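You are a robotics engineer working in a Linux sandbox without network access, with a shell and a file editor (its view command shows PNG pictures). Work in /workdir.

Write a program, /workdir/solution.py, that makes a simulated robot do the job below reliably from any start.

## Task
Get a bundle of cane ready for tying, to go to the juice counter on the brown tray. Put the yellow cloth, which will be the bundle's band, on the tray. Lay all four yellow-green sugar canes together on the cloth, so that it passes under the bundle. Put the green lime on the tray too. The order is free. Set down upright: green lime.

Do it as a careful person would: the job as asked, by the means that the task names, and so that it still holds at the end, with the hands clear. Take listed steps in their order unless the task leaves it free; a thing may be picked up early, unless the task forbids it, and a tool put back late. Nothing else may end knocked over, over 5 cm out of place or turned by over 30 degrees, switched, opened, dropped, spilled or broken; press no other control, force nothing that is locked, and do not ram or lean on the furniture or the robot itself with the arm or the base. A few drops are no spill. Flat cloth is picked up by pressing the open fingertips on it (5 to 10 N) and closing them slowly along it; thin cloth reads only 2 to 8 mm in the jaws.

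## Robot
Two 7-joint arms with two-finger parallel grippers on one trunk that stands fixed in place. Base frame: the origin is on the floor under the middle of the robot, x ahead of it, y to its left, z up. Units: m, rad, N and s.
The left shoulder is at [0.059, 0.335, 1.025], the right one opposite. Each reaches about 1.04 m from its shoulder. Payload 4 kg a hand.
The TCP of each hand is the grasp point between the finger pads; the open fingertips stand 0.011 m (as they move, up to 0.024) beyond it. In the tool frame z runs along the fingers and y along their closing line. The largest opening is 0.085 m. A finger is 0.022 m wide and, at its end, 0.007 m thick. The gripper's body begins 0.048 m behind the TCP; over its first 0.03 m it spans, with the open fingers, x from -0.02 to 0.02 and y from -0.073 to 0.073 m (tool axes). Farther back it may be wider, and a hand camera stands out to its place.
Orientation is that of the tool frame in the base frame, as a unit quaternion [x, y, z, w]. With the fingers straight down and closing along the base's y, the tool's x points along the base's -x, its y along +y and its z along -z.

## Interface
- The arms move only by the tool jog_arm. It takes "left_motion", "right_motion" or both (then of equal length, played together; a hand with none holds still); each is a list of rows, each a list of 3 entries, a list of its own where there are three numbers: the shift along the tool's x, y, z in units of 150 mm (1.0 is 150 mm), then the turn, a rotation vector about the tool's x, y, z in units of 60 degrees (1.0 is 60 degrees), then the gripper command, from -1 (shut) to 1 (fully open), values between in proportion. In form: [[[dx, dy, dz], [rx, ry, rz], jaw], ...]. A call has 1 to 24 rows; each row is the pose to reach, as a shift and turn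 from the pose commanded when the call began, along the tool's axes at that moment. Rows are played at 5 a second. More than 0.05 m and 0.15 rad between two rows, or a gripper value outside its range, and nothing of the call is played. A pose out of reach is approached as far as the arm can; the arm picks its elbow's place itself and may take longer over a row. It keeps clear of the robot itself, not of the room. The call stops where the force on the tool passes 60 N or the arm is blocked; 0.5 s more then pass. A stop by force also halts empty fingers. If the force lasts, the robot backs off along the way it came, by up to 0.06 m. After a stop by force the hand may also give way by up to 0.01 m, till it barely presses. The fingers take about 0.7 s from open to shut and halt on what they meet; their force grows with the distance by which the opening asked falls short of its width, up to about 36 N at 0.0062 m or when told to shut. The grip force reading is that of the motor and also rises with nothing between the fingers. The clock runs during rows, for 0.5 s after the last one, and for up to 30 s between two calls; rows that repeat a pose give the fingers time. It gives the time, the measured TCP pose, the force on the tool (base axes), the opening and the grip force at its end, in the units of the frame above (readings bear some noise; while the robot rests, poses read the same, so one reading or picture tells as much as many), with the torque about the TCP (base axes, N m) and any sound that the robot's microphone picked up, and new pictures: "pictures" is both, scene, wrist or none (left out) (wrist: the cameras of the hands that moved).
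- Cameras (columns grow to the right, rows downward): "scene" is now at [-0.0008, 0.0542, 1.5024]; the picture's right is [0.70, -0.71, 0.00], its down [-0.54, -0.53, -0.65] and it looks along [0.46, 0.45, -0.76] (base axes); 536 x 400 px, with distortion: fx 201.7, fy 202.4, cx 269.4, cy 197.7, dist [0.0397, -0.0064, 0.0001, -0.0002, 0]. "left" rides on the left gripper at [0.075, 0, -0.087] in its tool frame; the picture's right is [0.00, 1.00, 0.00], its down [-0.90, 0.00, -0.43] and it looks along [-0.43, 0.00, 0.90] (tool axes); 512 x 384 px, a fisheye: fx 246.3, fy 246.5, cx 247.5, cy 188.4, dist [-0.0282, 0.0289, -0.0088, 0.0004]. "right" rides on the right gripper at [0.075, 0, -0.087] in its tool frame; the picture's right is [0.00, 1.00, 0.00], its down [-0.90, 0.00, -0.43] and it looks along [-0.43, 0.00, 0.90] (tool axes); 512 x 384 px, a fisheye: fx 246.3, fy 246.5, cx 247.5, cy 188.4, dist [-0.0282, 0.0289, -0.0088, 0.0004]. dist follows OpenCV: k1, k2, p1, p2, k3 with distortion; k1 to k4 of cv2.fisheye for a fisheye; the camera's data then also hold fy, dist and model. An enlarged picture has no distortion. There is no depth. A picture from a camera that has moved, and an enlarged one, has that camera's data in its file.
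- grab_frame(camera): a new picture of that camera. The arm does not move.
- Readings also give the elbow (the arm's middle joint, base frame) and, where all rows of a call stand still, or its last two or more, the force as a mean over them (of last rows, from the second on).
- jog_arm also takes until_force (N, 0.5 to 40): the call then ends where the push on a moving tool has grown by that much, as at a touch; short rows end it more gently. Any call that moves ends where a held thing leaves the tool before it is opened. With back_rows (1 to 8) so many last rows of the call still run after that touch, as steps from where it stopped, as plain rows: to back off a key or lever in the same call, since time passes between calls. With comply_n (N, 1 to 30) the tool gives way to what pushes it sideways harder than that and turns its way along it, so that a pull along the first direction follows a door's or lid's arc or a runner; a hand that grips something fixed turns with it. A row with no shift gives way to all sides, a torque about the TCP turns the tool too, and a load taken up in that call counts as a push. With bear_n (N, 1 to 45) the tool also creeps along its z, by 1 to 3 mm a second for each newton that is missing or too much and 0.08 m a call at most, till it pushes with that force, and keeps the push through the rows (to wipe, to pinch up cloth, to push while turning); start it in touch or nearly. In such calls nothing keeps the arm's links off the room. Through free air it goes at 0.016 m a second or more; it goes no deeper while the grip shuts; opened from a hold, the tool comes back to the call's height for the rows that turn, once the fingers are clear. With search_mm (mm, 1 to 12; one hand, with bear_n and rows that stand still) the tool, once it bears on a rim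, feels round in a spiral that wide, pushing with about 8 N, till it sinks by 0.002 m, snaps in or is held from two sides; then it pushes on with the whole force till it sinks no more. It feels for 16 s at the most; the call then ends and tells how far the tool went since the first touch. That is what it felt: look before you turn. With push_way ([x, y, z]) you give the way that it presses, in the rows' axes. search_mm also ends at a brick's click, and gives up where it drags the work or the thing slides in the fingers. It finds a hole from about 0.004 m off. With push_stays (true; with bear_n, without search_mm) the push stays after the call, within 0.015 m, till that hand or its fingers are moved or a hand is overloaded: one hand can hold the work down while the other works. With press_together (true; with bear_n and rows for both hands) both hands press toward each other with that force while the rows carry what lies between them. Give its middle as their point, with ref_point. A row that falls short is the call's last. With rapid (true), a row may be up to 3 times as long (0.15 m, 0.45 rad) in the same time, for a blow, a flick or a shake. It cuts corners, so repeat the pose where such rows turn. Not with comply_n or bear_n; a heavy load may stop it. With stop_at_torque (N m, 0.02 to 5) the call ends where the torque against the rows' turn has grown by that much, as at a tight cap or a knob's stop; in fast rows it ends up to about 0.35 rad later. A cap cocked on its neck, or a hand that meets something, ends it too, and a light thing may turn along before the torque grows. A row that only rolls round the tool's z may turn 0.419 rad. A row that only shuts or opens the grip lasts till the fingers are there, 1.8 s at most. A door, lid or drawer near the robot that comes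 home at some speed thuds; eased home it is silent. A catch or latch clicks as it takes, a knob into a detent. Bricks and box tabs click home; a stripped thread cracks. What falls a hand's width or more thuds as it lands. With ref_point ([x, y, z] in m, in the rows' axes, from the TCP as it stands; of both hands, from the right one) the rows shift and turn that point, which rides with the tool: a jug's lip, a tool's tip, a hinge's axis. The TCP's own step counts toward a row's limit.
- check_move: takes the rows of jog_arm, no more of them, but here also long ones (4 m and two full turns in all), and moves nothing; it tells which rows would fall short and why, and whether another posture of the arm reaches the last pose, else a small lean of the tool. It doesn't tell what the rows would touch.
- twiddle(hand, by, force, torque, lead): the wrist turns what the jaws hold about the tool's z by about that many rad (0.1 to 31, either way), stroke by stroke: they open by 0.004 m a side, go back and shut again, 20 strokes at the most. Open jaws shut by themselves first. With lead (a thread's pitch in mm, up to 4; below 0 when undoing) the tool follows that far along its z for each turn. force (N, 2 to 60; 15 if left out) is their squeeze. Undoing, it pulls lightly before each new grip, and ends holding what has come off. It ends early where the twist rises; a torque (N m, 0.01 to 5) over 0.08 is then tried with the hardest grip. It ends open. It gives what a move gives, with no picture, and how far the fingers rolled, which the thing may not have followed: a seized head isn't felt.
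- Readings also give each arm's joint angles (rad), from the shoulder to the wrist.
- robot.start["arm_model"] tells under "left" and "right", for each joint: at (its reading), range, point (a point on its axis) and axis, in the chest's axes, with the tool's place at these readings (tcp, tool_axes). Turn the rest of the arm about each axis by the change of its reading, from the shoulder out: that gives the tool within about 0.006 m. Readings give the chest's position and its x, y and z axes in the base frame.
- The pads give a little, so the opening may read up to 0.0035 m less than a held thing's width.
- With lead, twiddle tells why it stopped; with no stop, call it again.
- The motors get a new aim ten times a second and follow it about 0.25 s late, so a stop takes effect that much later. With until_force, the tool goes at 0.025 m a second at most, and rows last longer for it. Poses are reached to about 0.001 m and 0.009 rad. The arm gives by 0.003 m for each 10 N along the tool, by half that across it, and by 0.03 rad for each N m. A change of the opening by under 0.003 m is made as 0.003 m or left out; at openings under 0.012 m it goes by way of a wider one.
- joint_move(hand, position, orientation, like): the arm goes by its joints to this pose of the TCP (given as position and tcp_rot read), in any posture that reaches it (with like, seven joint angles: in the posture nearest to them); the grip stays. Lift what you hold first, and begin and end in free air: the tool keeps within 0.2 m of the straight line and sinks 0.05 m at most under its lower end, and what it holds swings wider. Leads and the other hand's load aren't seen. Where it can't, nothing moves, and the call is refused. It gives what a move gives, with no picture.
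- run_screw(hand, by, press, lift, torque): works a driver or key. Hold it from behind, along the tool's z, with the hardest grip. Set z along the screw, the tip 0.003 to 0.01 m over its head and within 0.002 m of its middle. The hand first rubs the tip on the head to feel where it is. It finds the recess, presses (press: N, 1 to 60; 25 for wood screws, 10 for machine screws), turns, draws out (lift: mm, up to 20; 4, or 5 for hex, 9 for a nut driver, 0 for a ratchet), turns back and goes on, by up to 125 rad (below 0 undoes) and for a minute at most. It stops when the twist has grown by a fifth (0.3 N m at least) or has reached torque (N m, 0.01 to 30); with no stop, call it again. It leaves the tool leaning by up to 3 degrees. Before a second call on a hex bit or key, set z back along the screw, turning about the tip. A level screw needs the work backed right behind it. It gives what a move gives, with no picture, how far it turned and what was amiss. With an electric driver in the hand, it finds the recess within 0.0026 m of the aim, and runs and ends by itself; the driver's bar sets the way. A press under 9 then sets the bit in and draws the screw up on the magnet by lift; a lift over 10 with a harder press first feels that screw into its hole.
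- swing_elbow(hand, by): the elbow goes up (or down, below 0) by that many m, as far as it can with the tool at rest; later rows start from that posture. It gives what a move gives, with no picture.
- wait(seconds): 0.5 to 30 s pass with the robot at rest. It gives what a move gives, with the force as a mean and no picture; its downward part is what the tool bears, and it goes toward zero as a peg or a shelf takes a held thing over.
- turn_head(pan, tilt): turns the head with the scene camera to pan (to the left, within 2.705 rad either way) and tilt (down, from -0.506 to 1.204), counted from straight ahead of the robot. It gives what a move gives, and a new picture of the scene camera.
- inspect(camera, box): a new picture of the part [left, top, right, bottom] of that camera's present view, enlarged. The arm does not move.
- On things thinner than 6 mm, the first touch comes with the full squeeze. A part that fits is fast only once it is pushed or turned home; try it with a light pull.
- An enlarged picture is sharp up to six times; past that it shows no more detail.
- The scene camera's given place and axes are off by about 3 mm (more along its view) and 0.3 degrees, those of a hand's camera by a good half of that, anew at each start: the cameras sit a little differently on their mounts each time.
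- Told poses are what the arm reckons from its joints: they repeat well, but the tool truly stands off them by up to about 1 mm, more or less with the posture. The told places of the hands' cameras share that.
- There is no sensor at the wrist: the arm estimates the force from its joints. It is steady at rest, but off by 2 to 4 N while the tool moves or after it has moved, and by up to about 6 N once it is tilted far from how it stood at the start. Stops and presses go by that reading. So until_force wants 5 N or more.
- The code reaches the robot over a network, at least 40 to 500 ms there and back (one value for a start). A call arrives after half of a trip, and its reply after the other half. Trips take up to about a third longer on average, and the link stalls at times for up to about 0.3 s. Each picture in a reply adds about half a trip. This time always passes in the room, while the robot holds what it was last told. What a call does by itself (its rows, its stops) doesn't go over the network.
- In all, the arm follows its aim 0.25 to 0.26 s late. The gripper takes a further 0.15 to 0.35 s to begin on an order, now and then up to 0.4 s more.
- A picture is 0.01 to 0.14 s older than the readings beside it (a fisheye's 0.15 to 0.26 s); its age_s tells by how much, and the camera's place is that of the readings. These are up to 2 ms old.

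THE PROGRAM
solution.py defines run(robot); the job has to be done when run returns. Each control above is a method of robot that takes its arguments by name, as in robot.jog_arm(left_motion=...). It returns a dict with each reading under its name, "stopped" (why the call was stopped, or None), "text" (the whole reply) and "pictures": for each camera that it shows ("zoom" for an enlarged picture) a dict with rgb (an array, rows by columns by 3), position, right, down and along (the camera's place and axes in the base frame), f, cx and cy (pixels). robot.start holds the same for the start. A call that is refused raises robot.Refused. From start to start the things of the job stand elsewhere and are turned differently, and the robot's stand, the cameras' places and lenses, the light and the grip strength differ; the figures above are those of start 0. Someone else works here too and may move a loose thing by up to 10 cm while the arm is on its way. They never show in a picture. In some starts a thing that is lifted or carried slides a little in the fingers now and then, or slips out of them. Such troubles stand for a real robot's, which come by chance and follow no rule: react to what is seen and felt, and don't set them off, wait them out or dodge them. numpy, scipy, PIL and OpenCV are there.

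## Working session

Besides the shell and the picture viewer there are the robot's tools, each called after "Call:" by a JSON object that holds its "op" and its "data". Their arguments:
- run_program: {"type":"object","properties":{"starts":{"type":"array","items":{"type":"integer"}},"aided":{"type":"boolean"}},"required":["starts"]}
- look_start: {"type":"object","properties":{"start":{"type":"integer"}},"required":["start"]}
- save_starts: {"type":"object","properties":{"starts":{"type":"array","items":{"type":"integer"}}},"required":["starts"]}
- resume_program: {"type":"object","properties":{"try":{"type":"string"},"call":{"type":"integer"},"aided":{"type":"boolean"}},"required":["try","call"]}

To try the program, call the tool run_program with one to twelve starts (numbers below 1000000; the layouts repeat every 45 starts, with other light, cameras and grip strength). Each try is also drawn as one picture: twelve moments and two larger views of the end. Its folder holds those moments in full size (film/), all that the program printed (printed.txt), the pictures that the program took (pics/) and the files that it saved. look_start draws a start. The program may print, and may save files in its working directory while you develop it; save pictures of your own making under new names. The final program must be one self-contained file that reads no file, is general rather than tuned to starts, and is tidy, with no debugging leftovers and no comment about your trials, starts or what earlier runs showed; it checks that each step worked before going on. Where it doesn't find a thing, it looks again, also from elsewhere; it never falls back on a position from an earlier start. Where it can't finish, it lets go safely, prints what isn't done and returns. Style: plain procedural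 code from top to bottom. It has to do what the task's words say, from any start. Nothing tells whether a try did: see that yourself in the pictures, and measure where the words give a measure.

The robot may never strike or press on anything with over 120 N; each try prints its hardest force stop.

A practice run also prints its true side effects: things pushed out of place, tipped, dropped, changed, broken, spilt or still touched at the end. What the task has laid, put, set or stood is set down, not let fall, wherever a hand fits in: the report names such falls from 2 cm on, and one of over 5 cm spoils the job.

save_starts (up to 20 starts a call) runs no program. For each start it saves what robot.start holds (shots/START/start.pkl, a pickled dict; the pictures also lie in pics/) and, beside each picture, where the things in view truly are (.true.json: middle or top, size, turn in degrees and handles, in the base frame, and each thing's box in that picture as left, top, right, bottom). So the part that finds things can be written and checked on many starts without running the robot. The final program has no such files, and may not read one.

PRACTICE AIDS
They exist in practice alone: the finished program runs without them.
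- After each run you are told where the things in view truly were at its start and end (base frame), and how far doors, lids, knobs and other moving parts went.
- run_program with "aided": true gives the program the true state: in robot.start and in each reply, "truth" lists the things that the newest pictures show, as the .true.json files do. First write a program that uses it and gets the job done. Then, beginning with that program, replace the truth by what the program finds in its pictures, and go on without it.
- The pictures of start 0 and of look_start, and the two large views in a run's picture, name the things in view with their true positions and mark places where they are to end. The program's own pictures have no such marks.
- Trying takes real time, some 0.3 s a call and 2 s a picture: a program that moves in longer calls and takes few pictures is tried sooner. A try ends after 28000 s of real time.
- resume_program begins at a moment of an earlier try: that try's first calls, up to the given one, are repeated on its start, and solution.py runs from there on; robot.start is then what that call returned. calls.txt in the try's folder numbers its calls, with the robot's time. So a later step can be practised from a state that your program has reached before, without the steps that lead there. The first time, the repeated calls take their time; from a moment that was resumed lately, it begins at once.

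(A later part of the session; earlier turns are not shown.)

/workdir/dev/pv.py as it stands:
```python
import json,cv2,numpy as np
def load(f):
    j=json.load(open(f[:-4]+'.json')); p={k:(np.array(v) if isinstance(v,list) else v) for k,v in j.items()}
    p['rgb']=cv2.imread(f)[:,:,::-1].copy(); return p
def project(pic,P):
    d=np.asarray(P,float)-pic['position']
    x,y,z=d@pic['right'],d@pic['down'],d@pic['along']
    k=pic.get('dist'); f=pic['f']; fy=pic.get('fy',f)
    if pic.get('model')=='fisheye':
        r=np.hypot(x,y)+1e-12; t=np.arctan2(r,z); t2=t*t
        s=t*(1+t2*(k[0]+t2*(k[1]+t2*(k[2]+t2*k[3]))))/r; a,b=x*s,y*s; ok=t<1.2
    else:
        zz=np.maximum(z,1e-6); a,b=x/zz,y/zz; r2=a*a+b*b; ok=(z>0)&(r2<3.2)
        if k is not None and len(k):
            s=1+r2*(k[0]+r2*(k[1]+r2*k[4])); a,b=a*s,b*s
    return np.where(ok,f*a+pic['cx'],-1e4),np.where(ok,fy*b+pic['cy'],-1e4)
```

Call:
{"op": "run_program", "data": {"starts": [180,181,182,183,184,185,186,187,188,189,190,191]}}

```text
start 180: the program ran to its end; ended at 277 s after 93 calls; force stops 0; side effects: none; picture: runs/032_start180/film.png
truly, at the start (base frame, m): yellow wiping cloth middle [0.459, 0.456, 0.901], its own corners [[0.3, 0.459, 0.901], [0.45, 0.301, 0.902], [0.61, 0.452, 0.901], [0.46, 0.61, 0.902]], 100% lying open; tray1 top [0.226, 0.707, 0.904], turned -135.0 degrees; sugar cane middle [0.643, 0.417, 0.914], turned -45.0 degrees; sugar cane middle [0.689, 0.371, 0.914], turned -45.0 degrees; sugar cane middle [0.735, 0.325, 0.914], turned -45.0 degrees; sugar cane middle [0.778, 0.283, 0.914], turned -45.0 degrees; green lime middle [0.819, 0.568, 0.926], turned 142.0 degrees; serving tray middle [0.226, 0.707, 0.909], turned -135.0 degrees
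truly, at the end (base frame, m): yellow wiping cloth middle [0.27, 0.666, 0.906], its own corners [[0.126, 0.647, 0.905], [0.256, 0.525, 0.906], [0.408, 0.685, 0.905], [0.274, 0.802, 0.905]], 84% lying open; tray1 top [0.226, 0.707, 0.904], turned -135.0 degrees; sugar cane middle [0.241, 0.694, 0.919], turned -45.0 degrees; sugar cane middle [0.261, 0.672, 0.919], turned -45.0 degrees; sugar cane middle [0.282, 0.652, 0.919], turned -45.0 degrees; sugar cane middle [0.305, 0.633, 0.919], turned -44.0 degrees; green lime middle [0.167, 0.827, 0.93], turned -139.0 degrees; serving tray middle [0.226, 0.707, 0.909], turned -135.0 degrees; kitchen scale tare button middle [0.427, 0.802, 0.919], slid to -0.0 (shut 0.0, open 0.002); washed lettuce middle [-0.096, 0.937, 0.93], turned -64.0 degrees; side plate middle [-0.096, 0.937, 0.91], turned 72.0 degrees; kitchen scale middle [0.449, 0.902, 0.909], turned -45.0 degrees; vegetable bench top drawer middle [0.223, 0.718, 0.717], slid to 0.0 (shut 0.0, open 0.432); salad spinner crank middle [0.231, 1.105, 0.938], turned to 0.0 degrees (shut 0.0, open 360.0)
truly, parts that move: kitchen scale tare button slides from 0 (shut) to 2 (open) mm: -0 at the start, -0 to -0 on the way, -0 at the end; vegetable bench top drawer slides from 0 (shut) to 432 (open) mm: 0 at the start, 0 to 0 on the way, 0 at the end; salad spinner crank turns from 0 (shut) to 360 (open) degrees: 0 at the start, 0 to 0 on the way, 0 at the end; spray bottle trigger turns from 0 (shut) to 20 (open) degrees: -0 at the start, -0 to -0 on the way, -0 at the end; sanitiser dispenser button slides from 0 (shut) to 4 (open) mm: -0 at the start, -0 to -0 on the way, -0 at the end; salad spinner basket turns from 0 (shut) to 360 (open) degrees: 0 at the start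, 0 to 0 on the way, 0 at the end; salad spinner lid turns from 0 (shut) to 85 (open) degrees: -0 at the start, -0 to -0 on the way, -0 at the end
done

start 181: the program ran to its end; ended at 311 s after 113 calls; force stops 0; side effects: none; picture: runs/032_start181/film.png
truly, at the start (base frame, m): yellow wiping cloth middle [0.647, 0.048, 0.901], its own corners [[0.536, 0.162, 0.901], [0.531, -0.056, 0.902], [0.751, -0.062, 0.901], [0.756, 0.156, 0.902]], 100% lying open; tray1 top [0.66, 0.39, 0.904], turned 180.0 degrees; sugar cane middle [0.75, -0.11, 0.914], turned -90.0 degrees; sugar cane middle [0.75, -0.175, 0.914], turned -90.0 degrees; sugar cane middle [0.75, -0.24, 0.914], turned -90.0 degrees; sugar cane middle [0.75, -0.3, 0.914], turned -90.0 degrees; green lime middle [0.955, -0.115, 0.926], turned -139.0 degrees
truly, at the end (base frame, m): yellow wiping cloth middle [0.662, 0.323, 0.906], its own corners [[0.545, 0.419, 0.905], [0.553, 0.227, 0.906], [0.773, 0.237, 0.905], [0.762, 0.421, 0.905]], 90% lying open; tray1 top [0.66, 0.39, 0.904], turned 180.0 degrees; sugar cane middle [0.658, 0.364, 0.919], turned -90.0 degrees; sugar cane middle [0.662, 0.336, 0.919], turned -90.0 degrees; sugar cane middle [0.663, 0.306, 0.919], turned -90.0 degrees; sugar cane middle [0.664, 0.275, 0.919], turned -90.0 degrees; green lime middle [0.703, 0.513, 0.93], turned -100.0 degrees; washed lettuce middle [0.595, 0.78, 0.93], turned -109.0 degrees; side plate middle [0.595, 0.78, 0.91], turned 27.0 degrees; serving tray middle [0.66, 0.39, 0.909], turned 180.0 degrees
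truly, parts that move: kitchen scale tare button slides from 0 (shut) to 2 (open) mm: -0 at the start, -0 to -0 on the way, -0 at the end; vegetable bench top drawer slides from 0 (shut) to 432 (open) mm: 0 at the start, 0 to 0 on the way, 0 at the end; spray bottle trigger turns from 0 (shut) to 20 (open) degrees: -0 at the start, -0 to -0 on the way, -0 at the end; salad spinner crank turns from 0 (shut) to 360 (open) degrees: 0 at the start, 0 to 0 on the way, 0 at the end; sanitiser dispenser button slides from 0 (shut) to 4 (open) mm: -0 at the start, -0 to -0 on the way, -0 at the end; salad spinner basket turns from 0 (shut) to 360 (open) degrees: 0 at the start, 0 to 0 on the way, 0 at the end; salad spinner lid turns from 0 (shut) to 85 (open) degrees: -0 at the start, -0 to -0 on the way, -0 at the end
done

start 182: the program ran to its end; ended at 317 s after 115 calls; force stops 0; side effects: none; picture: runs/032_start182/film.png
truly, at the start (base frame, m): yellow wiping cloth middle [0.598, -0.176, 0.901], its own corners [[0.6, -0.017, 0.901], [0.442, -0.167, 0.902], [0.593, -0.327, 0.901], [0.751, -0.177, 0.902]], 100% lying open; tray1 top [0.873, 0.134, 0.904], turned 47.0 degrees; sugar cane middle [0.559, -0.361, 0.914], turned -135.0 degrees; sugar cane middle [0.513, -0.407, 0.914], turned -135.0 degrees; sugar cane middle [0.467, -0.453, 0.914], turned -135.0 degrees; sugar cane middle [0.424, -0.495, 0.914], turned -135.0 degrees; green lime middle [0.805, -0.544, 0.926], turned 12.0 degrees; sanitiser dispenser button middle [0.713, -0.572, 1.345], slid to -0.0 (shut 0.0, open 0.004)
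truly, at the end (base frame, m): yellow wiping cloth middle [0.897, 0.102, 0.905], its own corners [[0.881, 0.249, 0.905], [0.752, 0.116, 0.906], [0.905, -0.042, 0.905], [1.038, 0.097, 0.906]], 91% lying open; tray1 top [0.873, 0.134, 0.904], turned 47.0 degrees; sugar cane middle [0.928, 0.136, 0.919], turned -134.0 degrees; sugar cane middle [0.908, 0.116, 0.919], turned -134.0 degrees; sugar cane middle [0.891, 0.093, 0.919], turned -134.0 degrees; sugar cane middle [0.871, 0.072, 0.919], turned -134.0 degrees; green lime middle [0.822, 0.283, 0.93], turned 114.0 degrees; sanitiser dispenser button middle [0.713, -0.572, 1.345], slid to -0.0 (shut 0.0, open 0.004)
truly, parts that move: sanitiser dispenser button slides from 0 (shut) to 4 (open) mm: -0 at the start, -0 to -0 on the way, -0 at the end; kitchen scale tare button slides from 0 (shut) to 2 (open) mm: -0 at the start, -0 to -0 on the way, -0 at the end; vegetable bench top drawer slides from 0 (shut) to 432 (open) mm: 0 at the start, 0 to 0 on the way, 0 at the end; spray bottle trigger turns from 0 (shut) to 20 (open) degrees: -0 at the start, -0 to -0 on the way, -0 at the end; salad spinner crank turns from 0 (shut) to 360 (open) degrees: 0 at the start, 0 to 0 on the way, 0 at the end; vegetable bench middle drawer slides from 0 (shut) to 432 (open) mm: 0 at the start, 0 to 0 on the way, 0 at the end; salad spinner basket turns from 0 (shut) to 360 (open) degrees: 0 at the start, 0 to 0 on the way, 0 at the end
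done

start 183: the program ran to its end; ended at 332 s after 121 calls; force stops 0; side effects: none; picture: runs/032_start183/film.png
truly, at the start (base frame, m): yellow wiping cloth middle [0.697, -0.002, 0.901], its own corners [[0.586, 0.113, 0.901], [0.581, -0.105, 0.902], [0.801, -0.112, 0.901], [0.806, 0.106, 0.902]], 100% lying open; tray1 top [0.71, 0.34, 0.904], turned -180.0 degrees; sugar cane middle [0.8, -0.16, 0.914], turned -90.0 degrees; sugar cane middle [0.8, -0.225, 0.914], turned -90.0 degrees; sugar cane middle [0.8, -0.29, 0.914], turned -90.0 degrees; sugar cane middle [0.8, -0.35, 0.914], turned -90.0 degrees; green lime middle [0.95, 0.126, 0.926], turned 107.0 degrees
truly, at the end (base frame, m): yellow wiping cloth middle [0.711, 0.279, 0.906], its own corners [[0.598, 0.374, 0.905], [0.598, 0.189, 0.906], [0.817, 0.186, 0.905], [0.812, 0.375, 0.906]], 87% lying open; tray1 top [0.71, 0.34, 0.904], turned 180.0 degrees; sugar cane middle [0.713, 0.326, 0.92], turned -89.0 degrees; sugar cane middle [0.713, 0.297, 0.919], turned -89.0 degrees; sugar cane middle [0.715, 0.267, 0.919], turned -89.0 degrees; sugar cane middle [0.714, 0.238, 0.919], turned -89.0 degrees; green lime middle [0.752, 0.467, 0.93], turned 131.0 degrees; washed lettuce middle [0.645, 0.73, 0.93], turned -109.0 degrees; side plate middle [0.645, 0.73, 0.91], turned 27.0 degrees; serving tray middle [0.71, 0.34, 0.909], turned 180.0 degrees
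truly, parts that move: kitchen scale tare button slides from 0 (shut) to 2 (open) mm: -0 at the start, -0 to -0 on the way, -0 at the end; vegetable bench top drawer slides from 0 (shut) to 432 (open) mm: 0 at the start, 0 to 0 on the way, 0 at the end; salad spinner crank turns from 0 (shut) to 360 (open) degrees: 0 at the start, 0 to 0 on the way, 0 at the end; spray bottle trigger turns from 0 (shut) to 20 (open) degrees: -0 at the start, -0 to -0 on the way, -0 at the end; salad spinner basket turns from 0 (shut) to 360 (open) degrees: 0 at the start, 0 to 0 on the way, 0 at the end; salad spinner lid turns from 0 (shut) to 85 (open) degrees: -0 at the start, -0 to -0 on the way, -0 at the end; sanitiser dispenser button slides from 0 (shut) to 4 (open) mm: -0 at the start, -0 to -0 on the way, -0 at the end
done

start 184: the program ran to its end; ended at 303 s after 117 calls; force stops 0; side effects: none; picture: runs/032_start184/film.png
truly, at the start (base frame, m): yellow wiping cloth middle [0.647, -0.002, 0.901], its own corners [[0.536, 0.113, 0.901], [0.531, -0.105, 0.902], [0.751, -0.112, 0.901], [0.756, 0.106, 0.902]], 100% lying open; tray1 top [0.623, 0.347, 0.904], turned -90.0 degrees; sugar cane middle [0.75, -0.16, 0.914], turned -90.0 degrees; sugar cane middle [0.75, -0.225, 0.914], turned -90.0 degrees; sugar cane middle [0.75, -0.29, 0.914], turned -90.0 degrees; sugar cane middle [0.75, -0.35, 0.914], turned -90.0 degrees; green lime middle [0.898, 0.088, 0.926], turned -49.0 degrees; serving tray middle [0.623, 0.347, 0.909], turned -90.0 degrees
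truly, at the end (base frame, m): yellow wiping cloth middle [0.584, 0.344, 0.905], its own corners [[0.467, 0.438, 0.905], [0.473, 0.251, 0.906], [0.693, 0.253, 0.905], [0.683, 0.444, 0.906]], 91% lying open; tray1 top [0.623, 0.347, 0.904], turned -90.0 degrees; sugar cane middle [0.584, 0.387, 0.919], turned -89.0 degrees; sugar cane middle [0.585, 0.358, 0.919], turned -89.0 degrees; sugar cane middle [0.587, 0.329, 0.919], turned -89.0 degrees; sugar cane middle [0.589, 0.3, 0.919], turned -89.0 degrees; green lime middle [0.768, 0.424, 0.93], turned -25.0 degrees; washed lettuce middle [0.595, 0.73, 0.93], turned -109.0 degrees; side plate middle [0.595, 0.73, 0.91], turned 27.0 degrees; serving tray middle [0.623, 0.347, 0.909], turned -90.0 degrees
truly, parts that move: kitchen scale tare button slides from 0 (shut) to 2 (open) mm: -0 at the start, -0 to -0 on the way, -0 at the end; vegetable bench top drawer slides from 0 (shut) to 432 (open) mm: 0 at the start, 0 to 0 on the way, 0 at the end; spray bottle trigger turns from 0 (shut) to 20 (open) degrees: -0 at the start, -0 to -0 on the way, -0 at the end; salad spinner crank turns from 0 (shut) to 360 (open) degrees: 0 at the start, 0 to 0 on the way, 0 at the end; vegetable bench middle drawer slides from 0 (shut) to 432 (open) mm: 0 at the start, 0 to 0 on the way, 0 at the end; sanitiser dispenser button slides from 0 (shut) to 4 (open) mm: -0 at the start, -0 to -0 on the way, -0 at the end; salad spinner basket turns from 0 (shut) to 360 (open) degrees: 0 at the start, 0 to 0 on the way, 0 at the end
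done

start 185: the program ran to its end; ended at 325 s after 126 calls; force stops 0; side effects: none; picture: runs/032_start185/film.png
truly, at the start (base frame, m): yellow wiping cloth middle [0.697, -0.052, 0.901], its own corners [[0.586, 0.062, 0.901], [0.581, -0.156, 0.902], [0.801, -0.162, 0.901], [0.806, 0.056, 0.902]], 100% lying open; tray1 top [0.671, 0.334, 0.904], turned 0.0 degrees; sugar cane middle [0.8, -0.21, 0.914], turned -90.0 degrees; sugar cane middle [0.8, -0.275, 0.914], turned -90.0 degrees; sugar cane middle [0.8, -0.34, 0.914], turned -90.0 degrees; sugar cane middle [0.8, -0.4, 0.914], turned -90.0 degrees; green lime middle [0.946, -0.083, 0.926], turned 34.0 degrees
truly, at the end (base frame, m): yellow wiping cloth middle [0.692, 0.26, 0.905], its own corners [[0.594, 0.366, 0.905], [0.563, 0.194, 0.906], [0.778, 0.144, 0.905], [0.812, 0.343, 0.906]], 90% lying open; tray1 top [0.671, 0.334, 0.904], turned 0.0 degrees; sugar cane middle [0.673, 0.306, 0.919], turned -91.0 degrees; sugar cane middle [0.673, 0.277, 0.919], turned -91.0 degrees; sugar cane middle [0.671, 0.248, 0.92], turned -91.0 degrees; sugar cane middle [0.674, 0.219, 0.919], turned -91.0 degrees; green lime middle [0.716, 0.459, 0.93], turned 79.0 degrees; washed lettuce middle [0.645, 0.68, 0.93], turned -109.0 degrees; side plate middle [0.645, 0.68, 0.91], turned 27.0 degrees; serving tray middle [0.671, 0.334, 0.909], turned 0.0 degrees
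truly, parts that move: kitchen scale tare button slides from 0 (shut) to 2 (open) mm: -0 at the start, -0 to -0 on the way, -0 at the end; vegetable bench top drawer slides from 0 (shut) to 432 (open) mm: 0 at the start, 0 to 0 on the way, 0 at the end; spray bottle trigger turns from 0 (shut) to 20 (open) degrees: -0 at the start, -0 to -0 on the way, -0 at the end; salad spinner crank turns from 0 (shut) to 360 (open) degrees: 0 at the start, 0 to 0 on the way, 0 at the end; sanitiser dispenser button slides from 0 (shut) to 4 (open) mm: -0 at the start, -0 to -0 on the way, -0 at the end; salad spinner basket turns from 0 (shut) to 360 (open) degrees: 0 at the start, 0 to 0 on the way, 0 at the end; salad spinner lid turns from 0 (shut) to 85 (open) degrees: -0 at the start, -0 to -0 on the way, -0 at the end
done

start 186: the program ran to its end; ended at 330 s after 122 calls; force stops 0; side effects: none; picture: runs/032_start186/film.png
truly, at the start (base frame, m): yellow wiping cloth middle [0.647, -0.002, 0.901], its own corners [[0.536, 0.112, 0.901], [0.531, -0.106, 0.902], [0.751, -0.112, 0.901], [0.756, 0.106, 0.902]], 100% lying open; tray1 top [0.654, 0.361, 0.904], turned -173.0 degrees; sugar cane middle [0.75, -0.16, 0.914], turned -90.0 degrees; sugar cane middle [0.75, -0.225, 0.914], turned -90.0 degrees; sugar cane middle [0.75, -0.29, 0.914], turned -90.0 degrees; sugar cane middle [0.75, -0.35, 0.914], turned -90.0 degrees; green lime middle [0.872, -0.075, 0.926], turned -132.0 degrees
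truly, at the end (base frame, m): yellow wiping cloth middle [0.664, 0.3, 0.905], its own corners [[0.539, 0.38, 0.905], [0.564, 0.197, 0.906], [0.782, 0.226, 0.905], [0.752, 0.406, 0.906]], 87% lying open; tray1 top [0.654, 0.361, 0.904], turned -173.0 degrees; sugar cane middle [0.658, 0.345, 0.92], turned -82.0 degrees; sugar cane middle [0.663, 0.317, 0.92], turned -82.0 degrees; sugar cane middle [0.664, 0.287, 0.919], turned -82.0 degrees; sugar cane middle [0.672, 0.259, 0.919], turned -82.0 degrees; green lime middle [0.681, 0.49, 0.93], turned -91.0 degrees; washed lettuce middle [0.595, 0.73, 0.93], turned -109.0 degrees; side plate middle [0.595, 0.73, 0.91], turned 27.0 degrees; serving tray middle [0.654, 0.361, 0.909], turned -173.0 degrees
truly, parts that move: kitchen scale tare button slides from 0 (shut) to 2 (open) mm: -0 at the start, -0 to -0 on the way, -0 at the end; vegetable bench top drawer slides from 0 (shut) to 432 (open) mm: 0 at the start, 0 to 0 on the way, 0 at the end; spray bottle trigger turns from 0 (shut) to 20 (open) degrees: -0 at the start, -0 to -0 on the way, -0 at the end; salad spinner crank turns from 0 (shut) to 360 (open) degrees: 0 at the start, 0 to 0 on the way, 0 at the end; sanitiser dispenser button slides from 0 (shut) to 4 (open) mm: -0 at the start, -0 to -0 on the way, -0 at the end; salad spinner basket turns from 0 (shut) to 360 (open) degrees: 0 at the start, 0 to 0 on the way, 0 at the end; salad spinner lid turns from 0 (shut) to 85 (open) degrees: -0 at the start, -0 to -0 on the way, -0 at the end
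done

start 187: the program ran to its end; ended at 345 s after 120 calls; force stops 0; side effects: none; picture: runs/032_start187/film.png
truly, at the start (base frame, m): yellow wiping cloth middle [0.647, -0.052, 0.901], its own corners [[0.536, 0.062, 0.901], [0.531, -0.156, 0.902], [0.751, -0.162, 0.901], [0.756, 0.056, 0.902]], 100% lying open; tray1 top [0.658, 0.344, 0.904], turned -178.0 degrees; sugar cane middle [0.75, -0.21, 0.914], turned -90.0 degrees; sugar cane middle [0.75, -0.275, 0.914], turned -90.0 degrees; sugar cane middle [0.75, -0.34, 0.914], turned -90.0 degrees; sugar cane middle [0.75, -0.4, 0.914], turned -90.0 degrees; green lime middle [0.875, 0.111, 0.926], turned 106.0 degrees; serving tray middle [0.658, 0.344, 0.909], turned -178.0 degrees
truly, at the end (base frame, m): yellow wiping cloth middle [0.663, 0.283, 0.905], its own corners [[0.542, 0.374, 0.905], [0.555, 0.185, 0.906], [0.775, 0.195, 0.905], [0.759, 0.385, 0.906]], 91% lying open; tray1 top [0.658, 0.344, 0.904], turned -178.0 degrees; sugar cane middle [0.661, 0.328, 0.919], turned -89.0 degrees; sugar cane middle [0.661, 0.299, 0.919], turned -89.0 degrees; sugar cane middle [0.665, 0.271, 0.919], turned -89.0 degrees; sugar cane middle [0.665, 0.241, 0.919], turned -89.0 degrees; green lime middle [0.699, 0.471, 0.93], turned 128.0 degrees; washed lettuce middle [0.595, 0.68, 0.93], turned -109.0 degrees; side plate middle [0.595, 0.68, 0.91], turned 27.0 degrees; serving tray middle [0.658, 0.344, 0.909], turned -178.0 degrees
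truly, parts that move: kitchen scale tare button slides from 0 (shut) to 2 (open) mm: -0 at the start, -0 to -0 on the way, -0 at the end; vegetable bench top drawer slides from 0 (shut) to 432 (open) mm: 0 at the start, 0 to 0 on the way, 0 at the end; spray bottle trigger turns from 0 (shut) to 20 (open) degrees: -0 at the start, -0 to -0 on the way, -0 at the end; salad spinner crank turns from 0 (shut) to 360 (open) degrees: 0 at the start, 0 to 0 on the way, 0 at the end; vegetable bench middle drawer slides from 0 (shut) to 432 (open) mm: 0 at the start, 0 to 0 on the way, 0 at the end; salad spinner basket turns from 0 (shut) to 360 (open) degrees: 0 at the start, 0 to 0 on the way, 0 at the end; salad spinner lid turns from 0 (shut) to 85 (open) degrees: -0 at the start, -0 to -0 on the way, -0 at the end; sanitiser dispenser button slides from 0 (shut) to 4 (open) mm: -0 at the start, -0 to -0 on the way, -0 at the end
done

start 188: the program ran to its end; ended at 328 s after 113 calls; force stops 0; side effects: none; picture: runs/032_start188/film.png
truly, at the start (base frame, m): yellow wiping cloth middle [0.668, -0.176, 0.901], its own corners [[0.671, -0.017, 0.901], [0.513, -0.167, 0.902], [0.664, -0.327, 0.901], [0.822, -0.177, 0.902]], 100% lying open; tray1 top [0.87, 0.073, 0.904], turned 136.0 degrees; sugar cane middle [0.629, -0.361, 0.914], turned -135.0 degrees; sugar cane middle [0.583, -0.407, 0.914], turned -135.0 degrees; sugar cane middle [0.537, -0.453, 0.914], turned -135.0 degrees; sugar cane middle [0.495, -0.495, 0.914], turned -135.0 degrees; green lime middle [0.846, -0.542, 0.926], turned 12.0 degrees
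truly, at the end (base frame, m): yellow wiping cloth middle [0.831, 0.023, 0.905], its own corners [[0.81, 0.173, 0.905], [0.685, 0.026, 0.906], [0.849, -0.12, 0.905], [0.974, 0.029, 0.905]], 93% lying open; tray1 top [0.87, 0.073, 0.904], turned 136.0 degrees; sugar cane middle [0.858, 0.059, 0.919], turned -134.0 degrees; sugar cane middle [0.839, 0.037, 0.919], turned -134.0 degrees; sugar cane middle [0.82, 0.014, 0.919], turned -134.0 degrees; sugar cane middle [0.8, -0.006, 0.919], turned -134.0 degrees; green lime middle [0.931, 0.189, 0.93], turned 113.0 degrees; hood dishwasher hood middle [-0.03, -0.918, 1.149], slid to 0.0 (shut 0.0, open 0.42)
truly, parts that move: hood dishwasher hood slides from 0 (shut) to 420 (open) mm: 0 at the start, 0 to 0 on the way, 0 at the end; kitchen scale tare button slides from 0 (shut) to 2 (open) mm: -0 at the start, -0 to -0 on the way, -0 at the end; vegetable bench top drawer slides from 0 (shut) to 432 (open) mm: 0 at the start, 0 to 0 on the way, 0 at the end; spray bottle trigger turns from 0 (shut) to 20 (open) degrees: -0 at the start, -0 to -0 on the way, -0 at the end; salad spinner crank turns from 0 (shut) to 360 (open) degrees: 0 at the start, 0 to 0 on the way, 0 at the end; sanitiser dispenser button slides from 0 (shut) to 4 (open) mm: -0 at the start, -0 to -0 on the way, -0 at the end
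done

start 189: the program ran to its end; ended at 344 s after 120 calls; force stops 0; side effects: none; picture: runs/032_start189/film.png
truly, at the start (base frame, m): yellow wiping cloth middle [0.647, -0.002, 0.901], its own corners [[0.536, 0.112, 0.901], [0.531, -0.106, 0.902], [0.751, -0.112, 0.901], [0.756, 0.106, 0.902]], 100% lying open; tray1 top [0.66, 0.34, 0.904], turned 180.0 degrees; sugar cane middle [0.75, -0.16, 0.914], turned -90.0 degrees; sugar cane middle [0.75, -0.225, 0.914], turned -90.0 degrees; sugar cane middle [0.75, -0.29, 0.914], turned -90.0 degrees; sugar cane middle [0.75, -0.35, 0.914], turned -90.0 degrees; green lime middle [0.822, 0.054, 0.926], turned -57.0 degrees
truly, at the end (base frame, m): yellow wiping cloth middle [0.66, 0.275, 0.905], its own corners [[0.542, 0.367, 0.905], [0.551, 0.179, 0.906], [0.771, 0.185, 0.905], [0.76, 0.375, 0.906]], 90% lying open; tray1 top [0.66, 0.34, 0.904], turned 180.0 degrees; sugar cane middle [0.662, 0.318, 0.919], turned -89.0 degrees; sugar cane middle [0.662, 0.29, 0.919], turned -89.0 degrees; sugar cane middle [0.664, 0.26, 0.919], turned -89.0 degrees; sugar cane middle [0.665, 0.232, 0.919], turned -89.0 degrees; green lime middle [0.704, 0.466, 0.93], turned -25.0 degrees; washed lettuce middle [0.595, 0.73, 0.93], turned -109.0 degrees; side plate middle [0.595, 0.73, 0.91], turned 27.0 degrees; serving tray middle [0.66, 0.34, 0.909], turned 180.0 degrees
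truly, parts that move: kitchen scale tare button slides from 0 (shut) to 2 (open) mm: -0 at the start, -0 to -0 on the way, -0 at the end; vegetable bench top drawer slides from 0 (shut) to 432 (open) mm: 0 at the start, 0 to 0 on the way, 0 at the end; salad spinner crank turns from 0 (shut) to 360 (open) degrees: 0 at the start, 0 to 0 on the way, 0 at the end; spray bottle trigger turns from 0 (shut) to 20 (open) degrees: -0 at the start, -0 to -0 on the way, -0 at the end; sanitiser dispenser button slides from 0 (shut) to 4 (open) mm: -0 at the start, -0 to -0 on the way, -0 at the end; salad spinner basket turns from 0 (shut) to 360 (open) degrees: 0 at the start, 0 to 0 on the way, 0 at the end; salad spinner lid turns from 0 (shut) to 85 (open) degrees: -0 at the start, -0 to -0 on the way, -0 at the end
done

start 190: the program ran to its end; ended at 377 s after 139 calls; force stops 0; side effects: lime1 tipped; picture: runs/032_start190/film.png
truly, at the start (base frame, m): yellow wiping cloth middle [0.647, -0.002, 0.901], its own corners [[0.536, 0.113, 0.901], [0.531, -0.105, 0.902], [0.751, -0.112, 0.901], [0.756, 0.106, 0.902]], 100% lying open; tray1 top [0.615, 0.354, 0.904], turned -2.0 degrees; sugar cane middle [0.75, -0.16, 0.914], turned -90.0 degrees; sugar cane middle [0.75, -0.225, 0.914], turned -90.0 degrees; sugar cane middle [0.75, -0.29, 0.914], turned -90.0 degrees; sugar cane middle [0.75, -0.35, 0.914], turned -90.0 degrees; green lime middle [0.981, -0.167, 0.926], turned -40.0 degrees; serving tray middle [0.615, 0.354, 0.909], turned -2.0 degrees
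truly, at the end (base frame, m): yellow wiping cloth middle [0.615, 0.289, 0.905], its own corners [[0.501, 0.388, 0.905], [0.501, 0.197, 0.906], [0.721, 0.193, 0.905], [0.719, 0.387, 0.906]], 91% lying open; tray1 top [0.615, 0.354, 0.904], turned -2.0 degrees; sugar cane middle [0.617, 0.335, 0.919], turned -93.0 degrees; sugar cane middle [0.614, 0.306, 0.919], turned -93.0 degrees; sugar cane middle [0.616, 0.276, 0.92], turned -93.0 degrees; sugar cane middle [0.615, 0.248, 0.919], turned -93.0 degrees; green lime middle [0.663, 0.479, 0.927], turned -27.0 degrees; washed lettuce middle [0.595, 0.73, 0.93], turned -109.0 degrees; side plate middle [0.595, 0.73, 0.91], turned 27.0 degrees; serving tray middle [0.615, 0.354, 0.909], turned -2.0 degrees
truly, parts that move: kitchen scale tare button slides from 0 (shut) to 2 (open) mm: -0 at the start, -0 to -0 on the way, -0 at the end; vegetable bench top drawer slides from 0 (shut) to 432 (open) mm: 0 at the start, 0 to 0 on the way, 0 at the end; salad spinner crank turns from 0 (shut) to 360 (open) degrees: 0 at the start, 0 to 0 on the way, 0 at the end; sanitiser dispenser button slides from 0 (shut) to 4 (open) mm: -0 at the start, -0 to -0 on the way, -0 at the end; salad spinner basket turns from 0 (shut) to 360 (open) degrees: 0 at the start, 0 to 0 on the way, 0 at the end
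stopped in row 11 (right hand): the held thing left the tool; the commanded pose is now the measured one; looking again
the lime is not where it was; looking again
done

start 191: the program ran to its end; ended at 293 s after 116 calls; force stops 0; side effects: none; picture: runs/032_start191/film.png
truly, at the start (base frame, m): yellow wiping cloth middle [0.697, 0.048, 0.901], its own corners [[0.586, 0.163, 0.901], [0.581, -0.055, 0.902], [0.801, -0.062, 0.901], [0.806, 0.156, 0.902]], 100% lying open; tray1 top [0.71, 0.39, 0.904], turned -180.0 degrees; sugar cane middle [0.8, -0.11, 0.914], turned -90.0 degrees; sugar cane middle [0.8, -0.175, 0.914], turned -90.0 degrees; sugar cane middle [0.8, -0.24, 0.914], turned -90.0 degrees; sugar cane middle [0.8, -0.3, 0.914], turned -90.0 degrees; green lime middle [0.941, -0.027, 0.926], turned 9.0 degrees; serving tray middle [0.71, 0.39, 0.909], turned -180.0 degrees
truly, at the end (base frame, m): yellow wiping cloth middle [0.709, 0.336, 0.906], its own corners [[0.595, 0.426, 0.905], [0.597, 0.248, 0.906], [0.817, 0.245, 0.905], [0.81, 0.431, 0.906]], 87% lying open; tray1 top [0.71, 0.39, 0.904], turned 180.0 degrees; sugar cane middle [0.71, 0.381, 0.919], turned -91.0 degrees; sugar cane middle [0.711, 0.352, 0.919], turned -91.0 degrees; sugar cane middle [0.711, 0.323, 0.919], turned -91.0 degrees; sugar cane middle [0.711, 0.294, 0.919], turned -91.0 degrees; green lime middle [0.756, 0.519, 0.93], turned 46.0 degrees; washed lettuce middle [0.645, 0.78, 0.93], turned -109.0 degrees; side plate middle [0.645, 0.78, 0.91], turned 27.0 degrees; serving tray middle [0.71, 0.39, 0.909], turned 180.0 degrees
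truly, parts that move: kitchen scale tare button slides from 0 (shut) to 2 (open) mm: -0 at the start, -0 to -0 on the way, -0 at the end; vegetable bench top drawer slides from 0 (shut) to 432 (open) mm: 0 at the start, 0 to 0 on the way, 0 at the end; spray bottle trigger turns from 0 (shut) to 20 (open) degrees: -0 at the start, -0 to -0 on the way, -0 at the end; salad spinner crank turns from 0 (shut) to 360 (open) degrees: 0 at the start, 0 to 0 on the way, 0 at the end; sanitiser dispenser button slides from 0 (shut) to 4 (open) mm: -0 at the start, -0 to -0 on the way, -0 at the end; salad spinner basket turns from 0 (shut) to 360 (open) degrees: 0 at the start, 0 to 0 on the way, 0 at the end; salad spinner lid turns from 0 (shut) to 85 (open) degrees: -0 at the start, -0 to -0 on the way, -0 at the end
done
```

```bash
cd /workdir && sed -n 28,70p runs/032_start190/calls.txt | cut -c1-200; ls runs/032_start190/pics | grep png | tr '\n' ' '; cat dev/rp.py; cat dev/peel0.py; cat dev/debug.py; cat dev/faults.py
```

```text
28 81.2 s jog_arm
29 83.7 s jog_arm
30 87.5 s jog_arm
31 90.1 s jog_arm
32 91.9 s jog_arm
33 95.4 s jog_arm
34 96.9 s jog_arm
35 99.8 s jog_arm
36 102.7 s jog_arm
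37 104.3 s jog_arm
38 108.5 s jog_arm
39 112.3 s jog_arm
40 114.8 s jog_arm
41 116.6 s jog_arm
42 120.2 s jog_arm
43 121.7 s jog_arm
44 125.8 s jog_arm
45 128.5 s jog_arm
46 130.0 s jog_arm
47 132.6 s jog_arm
48 136.2 s jog_arm
49 138.6 s jog_arm
50 140.4 s jog_arm
51 143.7 s jog_arm
52 145.2 s jog_arm
53 148.9 s jog_arm
54 152.2 s jog_arm
55 153.6 s jog_arm
56 157.5 s jog_arm
57 162.1 s jog_arm
58 164.3 s jog_arm
59 165.8 s jog_arm
60 169.4 s jog_arm
61 171.6 s jog_arm
62 174.4 s jog_arm
63 178.1 s jog_arm
64 179.0 s swing_elbow
65 180.7 s joint_move
66 182.2 s jog_arm
67 186.8 s jog_arm
68 190.4 s jog_arm
69 194.3 s jog_arm
70 195.5 s turn_head
000_left.png 000_right.png 000_scene.png 004_scene.png 009_left.png 011_left.png 017_left.png 018_left.png 020_left.png 029_left.png 030_left.png 036_left.png 042_left.png 044_right.png 045_right.png 055_left.png 055_right.png 057_left.png 058_left.png 068_left.png 069_right.png 071_right.png 080_left.png 080_right.png 081_right.png 083_right.png 093_left.png 094_right.png 095_left.png 095_right.png 098_scene.png 099_left.png 100_left.png 101_left.png 115_left.png 116_left.png 117_left.png 125_left.png 126_right.png 128_right.png 136_left.png 136_right.png 137_left.png 138_left.png 146_left.png 147_right.png 149_right.png 157_left.png 157_right.png 158_left.png 159_left.png 167_left.png 177_left.png """replay helper: load solution and a hand picture of a run with the needed state"""
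import sys,json,pickle; sys.path.insert(0,'/workdir/dev')
import pv
exec(open('/workdir/src/1_head.py').read()+open('/workdir/src/2_see.py').read()+open('/workdir/src/3_job.py').read())
def pic(f,opening=0.085,tray=None,ahead=0.0):
    p=pv.load(f); hand=f.split('_')[-1][:-4]
    if hand!='scene':
        Rc=np.column_stack([p['right'],p['down'],p['along']])
        T=np.column_stack([[0,1,0],[-0.9029,0,-0.43],[-0.43,0,0.9029]])
        R=Rc@T.T; u,_,vt=np.linalg.svd(R); R=u@vt
        pos=p['position']-R@CAMERA_AT
        rd={hand+'_position':pos,hand+'_tcp_rot':Rotation.from_matrix(R).as_quat(),hand+'_opening':opening}
    else: rd={}
    rd['pictures']={hand:p}
    state.update(reading=rd,cast={},tray=tray,ahead=ahead,fixtures=[])
    return latest_picture(hand)
def F(t): return None if t is None else "(%.3f %.3f %.0f|%.2f %.2f)" % (t["at"][0], t["at"][1], np.degrees(wrap(t["yaw"], np.pi)), t.get("shown", 0), t.get("missing", 0))
def show(view,P):
    c,r=(a.astype(np.float32) for a in project(P,view['points'])); rgb=cv2.remap(P['rgb'],c,r,cv2.INTER_LINEAR)
    m=np.zeros_like(rgb); m[view['known']]=70
    for k,col in (('tray',(140,70,30)),('cloth',(255,220,0)),('cane',(120,200,200)),('lime',(0,255,0))): m[view[k]]=col
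    return np.hstack([rgb[::-1].transpose(1,0,2)[::-1],m[::-1].transpose(1,0,2)[::-1]])
import glob,re,pickle
exec(open('/workdir/dev/rp.py').read())
lon,lat=np.meshgrid(np.radians(np.arange(-180,180,3.0)),np.radians(np.arange(88.5,-90,-3.0)))
N=np.dstack([np.cos(lat)*np.cos(lon),np.cos(lat)*np.sin(lon),np.sin(lat)])
out=[]
for d in sorted(glob.glob('runs/029_*')+glob.glob('runs/020_*')+glob.glob('runs/023_*')):
    T=[(np.array(eval(m[0])),float(m[1]),float(m[2])) for m in re.findall(r'L(\[[^\]]*\]) y(\S+) t(\S+)',open(d+'/log.txt').read())]
    done={}
    for f in sorted(glob.glob(d+'/pics/*_left.png')+glob.glob(d+'/pics/*_right.png')):
        j=json.load(open(f[:-4]+'.json')); e=np.array(j['position'])
        for k,(c,y,t) in enumerate(T):
            D=np.linalg.norm(c-e)
            if t>3 or c[2]>0.94 or D>0.33 or (c-e)@np.array(j['along'])/D<0.7 or done.get(k,0)>=2: continue
            P=pic(f,tray={'kind':'tray','at':c,'yaw':0} if c[2]>0.928 else None)
            L=find_lime(P,c,0.03)
            if not L or apart(L['at'],c)>0.012 or L['shown']<0.9: continue
            done[k]=done.get(k,0)+1
            W=N@Rotation.from_euler('z',y,degrees=True).as_matrix().T
            pts=L['at']+LIME_RADIUS*W; s=e-pts; cos=np.sum(s*W,-1)/np.linalg.norm(s,axis=-1)
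            u,v=(a.astype(np.float32) for a in project(P,pts))
            rgb=cv2.remap(cv2.GaussianBlur(P['rgb'].astype(np.float32),(0,0),0.003*P['f']/D*0.6),u,v,cv2.INTER_LINEAR)
            out.append(dict(f=f,rgb=rgb,cos=cos,cast=P['cast'],D=D,W=W))
pickle.dump(out,open('/tmp/peel.pkl','wb')); print(len(out))


# ---- development logger
import os as _os, re as _re
_run = run; _seen = []
def _f(t):
    return None if t is None else "(%.3f %.3f %.0f|%.2f %.2f)" % (t["at"][0], t["at"][1], np.degrees(wrap(t["yaw"], np.pi)), t.get("shown", 0), t.get("missing", 0))
def _log(*a):
    with open("log.txt", "a") as f: f.write(" ".join(map(str, a)) + "\n")
class _Spy:
    def __init__(s, robot): s.r = robot; s.start = robot.start; s.Refused = robot.Refused; s.n = 0
    def __getattr__(s, name):
        def call(**kw):
            import inspect
            r = getattr(s.r, name)(**kw); s.n += 1
            who = "<".join(f.function for f in inspect.stack(0)[1:4] if f.function != "move")
            hs = [h for h in SIDE if h + "_motion" in kw or kw.get("hand") == h]
            _log(s.n, r.get("t"), who, *["%s p=%s w=%.4f F=%s q=%s" % (h[0], np.round(r[h + "_position"], 3).tolist(), r[h + "_opening"], r[h + "_ft_force"], np.round(r[h + "_joint angles"], 1).tolist()) for h in hs], (r.get("stopped") or "")[11:100].replace("the force on the tool changed by as much as was asked; the commanded", "TOUCH"), *[l for l in r.get("text", "").splitlines() if "sound" in l.lower() or "thud" in l.lower()])
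            if r.get("pictures") and r.get("truth"):
                new = []
                for t in r["truth"]:
                    k = {"yellow wiping cloth": "C", "sugar cane": "K", "green lime": "L", "tray1": "T", "spray bottle": "B"}.get(t["name"])
                    if k:
                        c = t.get("centre", t.get("top"))
                        v = np.array([*c, t.get("yaw", 0) / 1000, t.get("tilt", 0) / 1000, t.get("lies_open", 0) / 10])
                        if not any(kk == k and np.abs(v - vv).max() < 0.003 for kk, vv in _seen):
                            _seen.append((k, v)); new.append("%s%s y%s t%s %s" % (k, c, t.get("yaw"), t.get("tilt"), t.get("lies_open", "")))
                if new: _log("   @", *new)
            return r
        return call
def _wrap(name, after):
    f = globals()[name]
    def g(*a, **k):
        r = f(*a, **k); _log("   #", name, after(a, r)); return r
    globals()[name] = g
def _all(a, r):
    c = state["cloth"]
    return "T %s C %s area %s L %s K %s band %s B %s" % (_f(state["tray"]), _f(c), c and round(c["area"], 2), _f(state["lime"]), " ".join(_f(k) for k in state["canes"]), state["tray"] and band() and np.round([*band()[0][:2], band()[1]], 3), _f(state["bottle"]))
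_wrap("look_at_tray", _all); _wrap("note_unknown", _all)
_wrap("leading_corner", lambda a, r: "%d depth %.3f" % (a[1], tray_offsets(r)[1] - entry_offsets(a[0])[1]))
_wrap("found_again", lambda a, r: _f(r))
_wrap("find_fixtures", lambda a, r: r and _f(r[0]))
_wrap("plan_carry", lambda a, r: "hand" in r and "%s h=%.2f t=%.2f s=%.1f room=%.3f %s" % (r["hand"], r["heading"], r["tilt"], r["slope"], r["room"], _f(r["end"])))
_print = print
def print(*a):
    _print(*a); _log("   !!", *a)
def _before():
    pass
def run(robot):
    _log(_os.getcwd())
    _before()
    _run(_Spy(robot))

# ---- development: injected drops
_FAULTS = {
 99: {("cane", True, 1): 0.5, ("cane", True, 4): 0.72},
 102: {("lime", True, 1): 0.3, ("cane", False, 1): 0.5, ("cane", True, 3): 0.6},
 108: {("cane", True, 2): 0.4, ("cane", True, 5): 0.62, ("lime", True, 1): 0.55},
 113: {("cloth", True, 1): 0.45, ("lime", True, 1): 0.8, ("cane", True, 3): 0.85},
 114: {("cloth", True, 1): 0.2, ("cane", True, 4): 0.55, ("cane", True, 1): 0.65},
 94: {("cloth", True, 1): 0.65, ("cane", True, 2): 0.5, ("cane", True, 5): 0.7},
}
_count, _armed = {}, [None]
def _arm(kind, to_tray):
    key = (kind, bool(to_tray)); _count[key] = _count.get(key, 0) + 1
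    start = int(_re.search(r"start(\d+)", _os.getcwd()).group(1))
    _armed[0] = _FAULTS.get(start, {}).get((*key, _count[key]))
_carry0, _rows0, _lift0 = carry, rows_along, lift_corner
def carry(robot, hand, thing, tilt, end):
    _arm(thing["kind"], on_tray(end["at"])); return _carry0(robot, hand, thing, tilt, end)
def lift_corner(robot, cloth, end):
    _arm("cloth", True); return _lift0(robot, cloth, end)
def rows_along(hand, path, step):
    rows = _rows0(hand, path, step)
    if _armed[0] is not None and step in (0.03, 0.015):
        k = max(1, int(_armed[0] * len(rows)) - 1); _armed[0] = None
        _log("   !! INJECTED DROP at", np.round(rows[min(k + 2, len(rows) - 1)][0], 3))
        wide = opening_of(hand) + 0.016
        rows = [(p, r, wide if k <= i < k + 4 else o) for i, (p, r, o) in enumerate(rows + rows[-1:] * 8)]
    return rows
```

View /workdir/runs/032_start190/film.png

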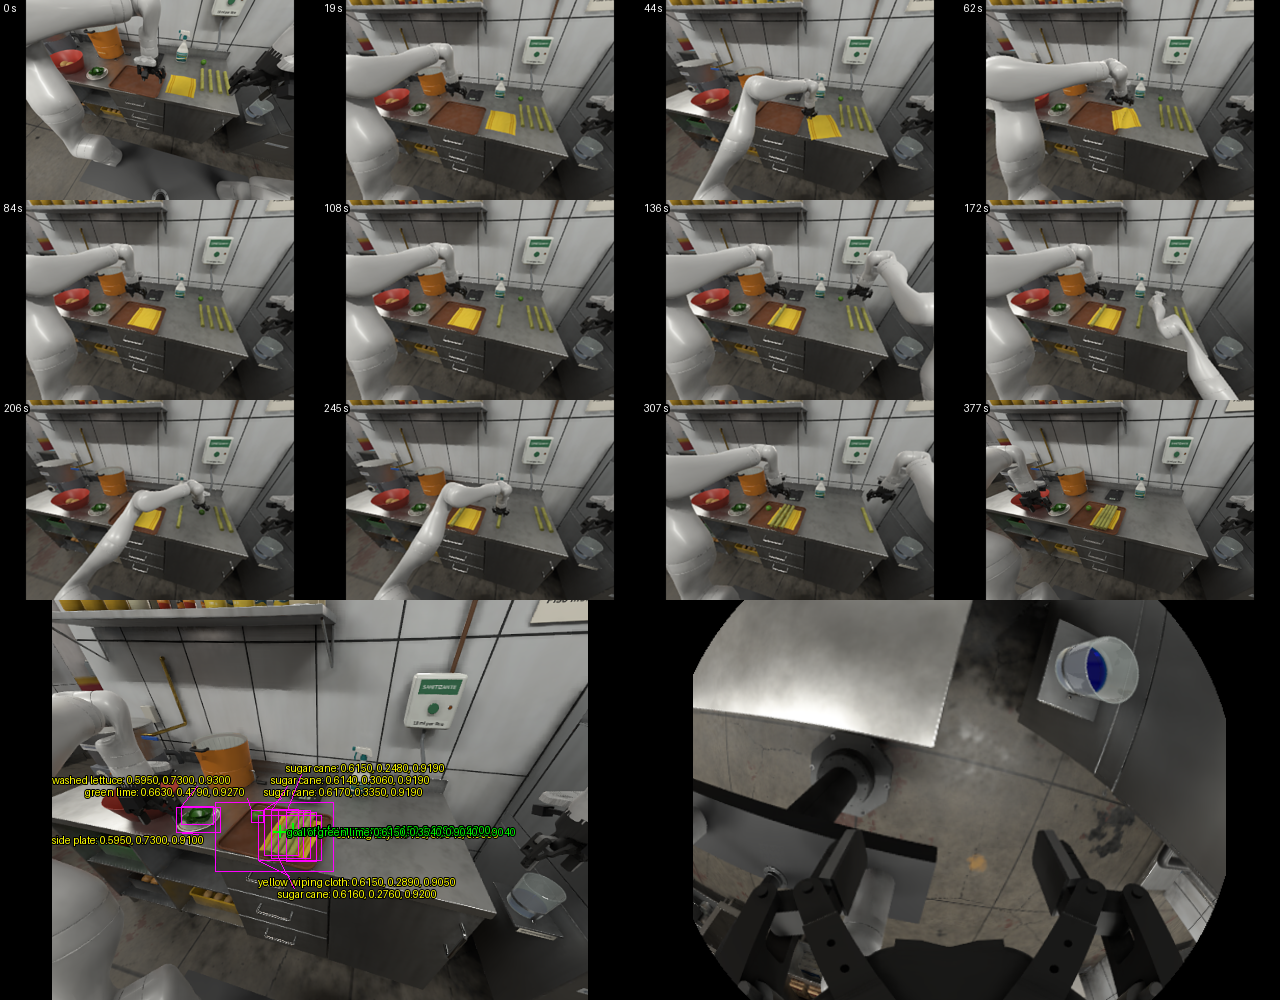

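```bash
cd /workdir && sed -n 1,60p src/2_see.py
```

```text
# ---------------------------------------------------------------- seeing

def project(picture, points):
    """Columns and rows at which points appear in a picture."""
    offset = np.asarray(points, float) - picture["position"]
    x, y, z = offset @ picture["right"], offset @ picture["down"], offset @ picture["along"]
    k, sideways = picture["dist"], np.hypot(x, y) + 1e-12
    if picture["model"] == "fisheye":
        r = np.minimum(np.arctan2(sideways, z), 1.5)
        r = r * np.polyval([k[3], k[2], k[1], k[0], 1], r ** 2)
    else:
        r = np.tan(np.minimum(np.arctan2(sideways, z), 1.1))
        r = np.where(r < 1.9, r * np.polyval([k[4], k[1], k[0], 1], r ** 2), 9)
    return picture["f"] * r * x / sideways + picture["cx"], picture["fy"] * r * y / sideways + picture["cy"]


def chroma(rgb):
    """Log ratios of red and of blue to green, which hardly change with the brightness."""
    logs = np.log(rgb + 6)
    return logs[..., 0] - logs[..., 1], logs[..., 2] - logs[..., 1]


def colour_cast(rgb, earlier):
    """Chroma of a picture's greys, sought near the camera's earlier one if there is any."""
    red, blue = chroma(rgb)
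    usable = (rgb[..., 1] > 40) & (rgb.max(axis=2) < 240)
    cast = np.zeros(2) if earlier is None else earlier
    for radius in (0.3, 0.15, 0.08) if earlier is None else (0.07,):
        grey = usable & (np.hypot(red - cast[0], blue - cast[1]) < radius)
        if grey.sum() > 3000:
            cast = np.array([np.median(red[grey]), np.median(blue[grey])])
    return cast


def gripper_mask(picture, hand):
    """The pixels of a hand's picture that its gripper covers or that lie outside the lens's circle."""
    position, rotation = pose(hand)
    inner, tip = opening_of(hand) / 2, fingertip_reach(opening_of(hand))
    half = np.array([(0.035, 0, -0.061), (0.035, min(0.01, 0.4 * inner), -0.061),
                     (-0.011, inner - 0.003, tip - 0.045), (-0.011, inner, tip), (0.009, inner, tip - 0.002),
                     (0.009, inner + 0.008, tip - 0.002), (0.011, inner + 0.011, tip - 0.018),
                     (0.013, inner + 0.012, tip - 0.039), (0.013, inner + 0.03, tip - 0.044),
                     (0.013, 0.06 + 0.4 * inner, -0.066), (0.013, 0.08, -0.1), (0.04, 0, -0.11)])
    outline = np.vstack([np.linspace(a, b, 6) for a, b in zip(half, half[1:])])
    outline = np.vstack([outline, outline[::-1] * [1, -1, 1]])
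    mask = np.ones(picture["rgb"].shape[:2], np.uint8)
    cv2.circle(mask, (int(picture["cx"]), int(picture["cy"])), int(1.05 * picture["f"]), 0, -1)
    pixels = np.column_stack(project(picture, position + outline @ rotation.T))
    cv2.fillPoly(mask, [np.round(pixels).astype(np.int32)], 1)
    return cv2.dilate(mask, np.ones((7, 7), np.uint8))


def arms_mask(picture):
    """The pixels of the head's picture that the arms cover."""
    mask = np.zeros(picture["rgb"].shape[:2], np.uint8)
    for hand in SIDE:
        position, rotation = pose(hand)
        joints = [state["shoulder"][hand], np.array(state["reading"][hand + "_elbow"]),
                  wrist_of(position, rotation), position - 0.04 * rotation[:, 2]]
        for point in np.vstack([np.linspace(a, b, 12) for a, b in zip(joints, joints[1:])]):
```

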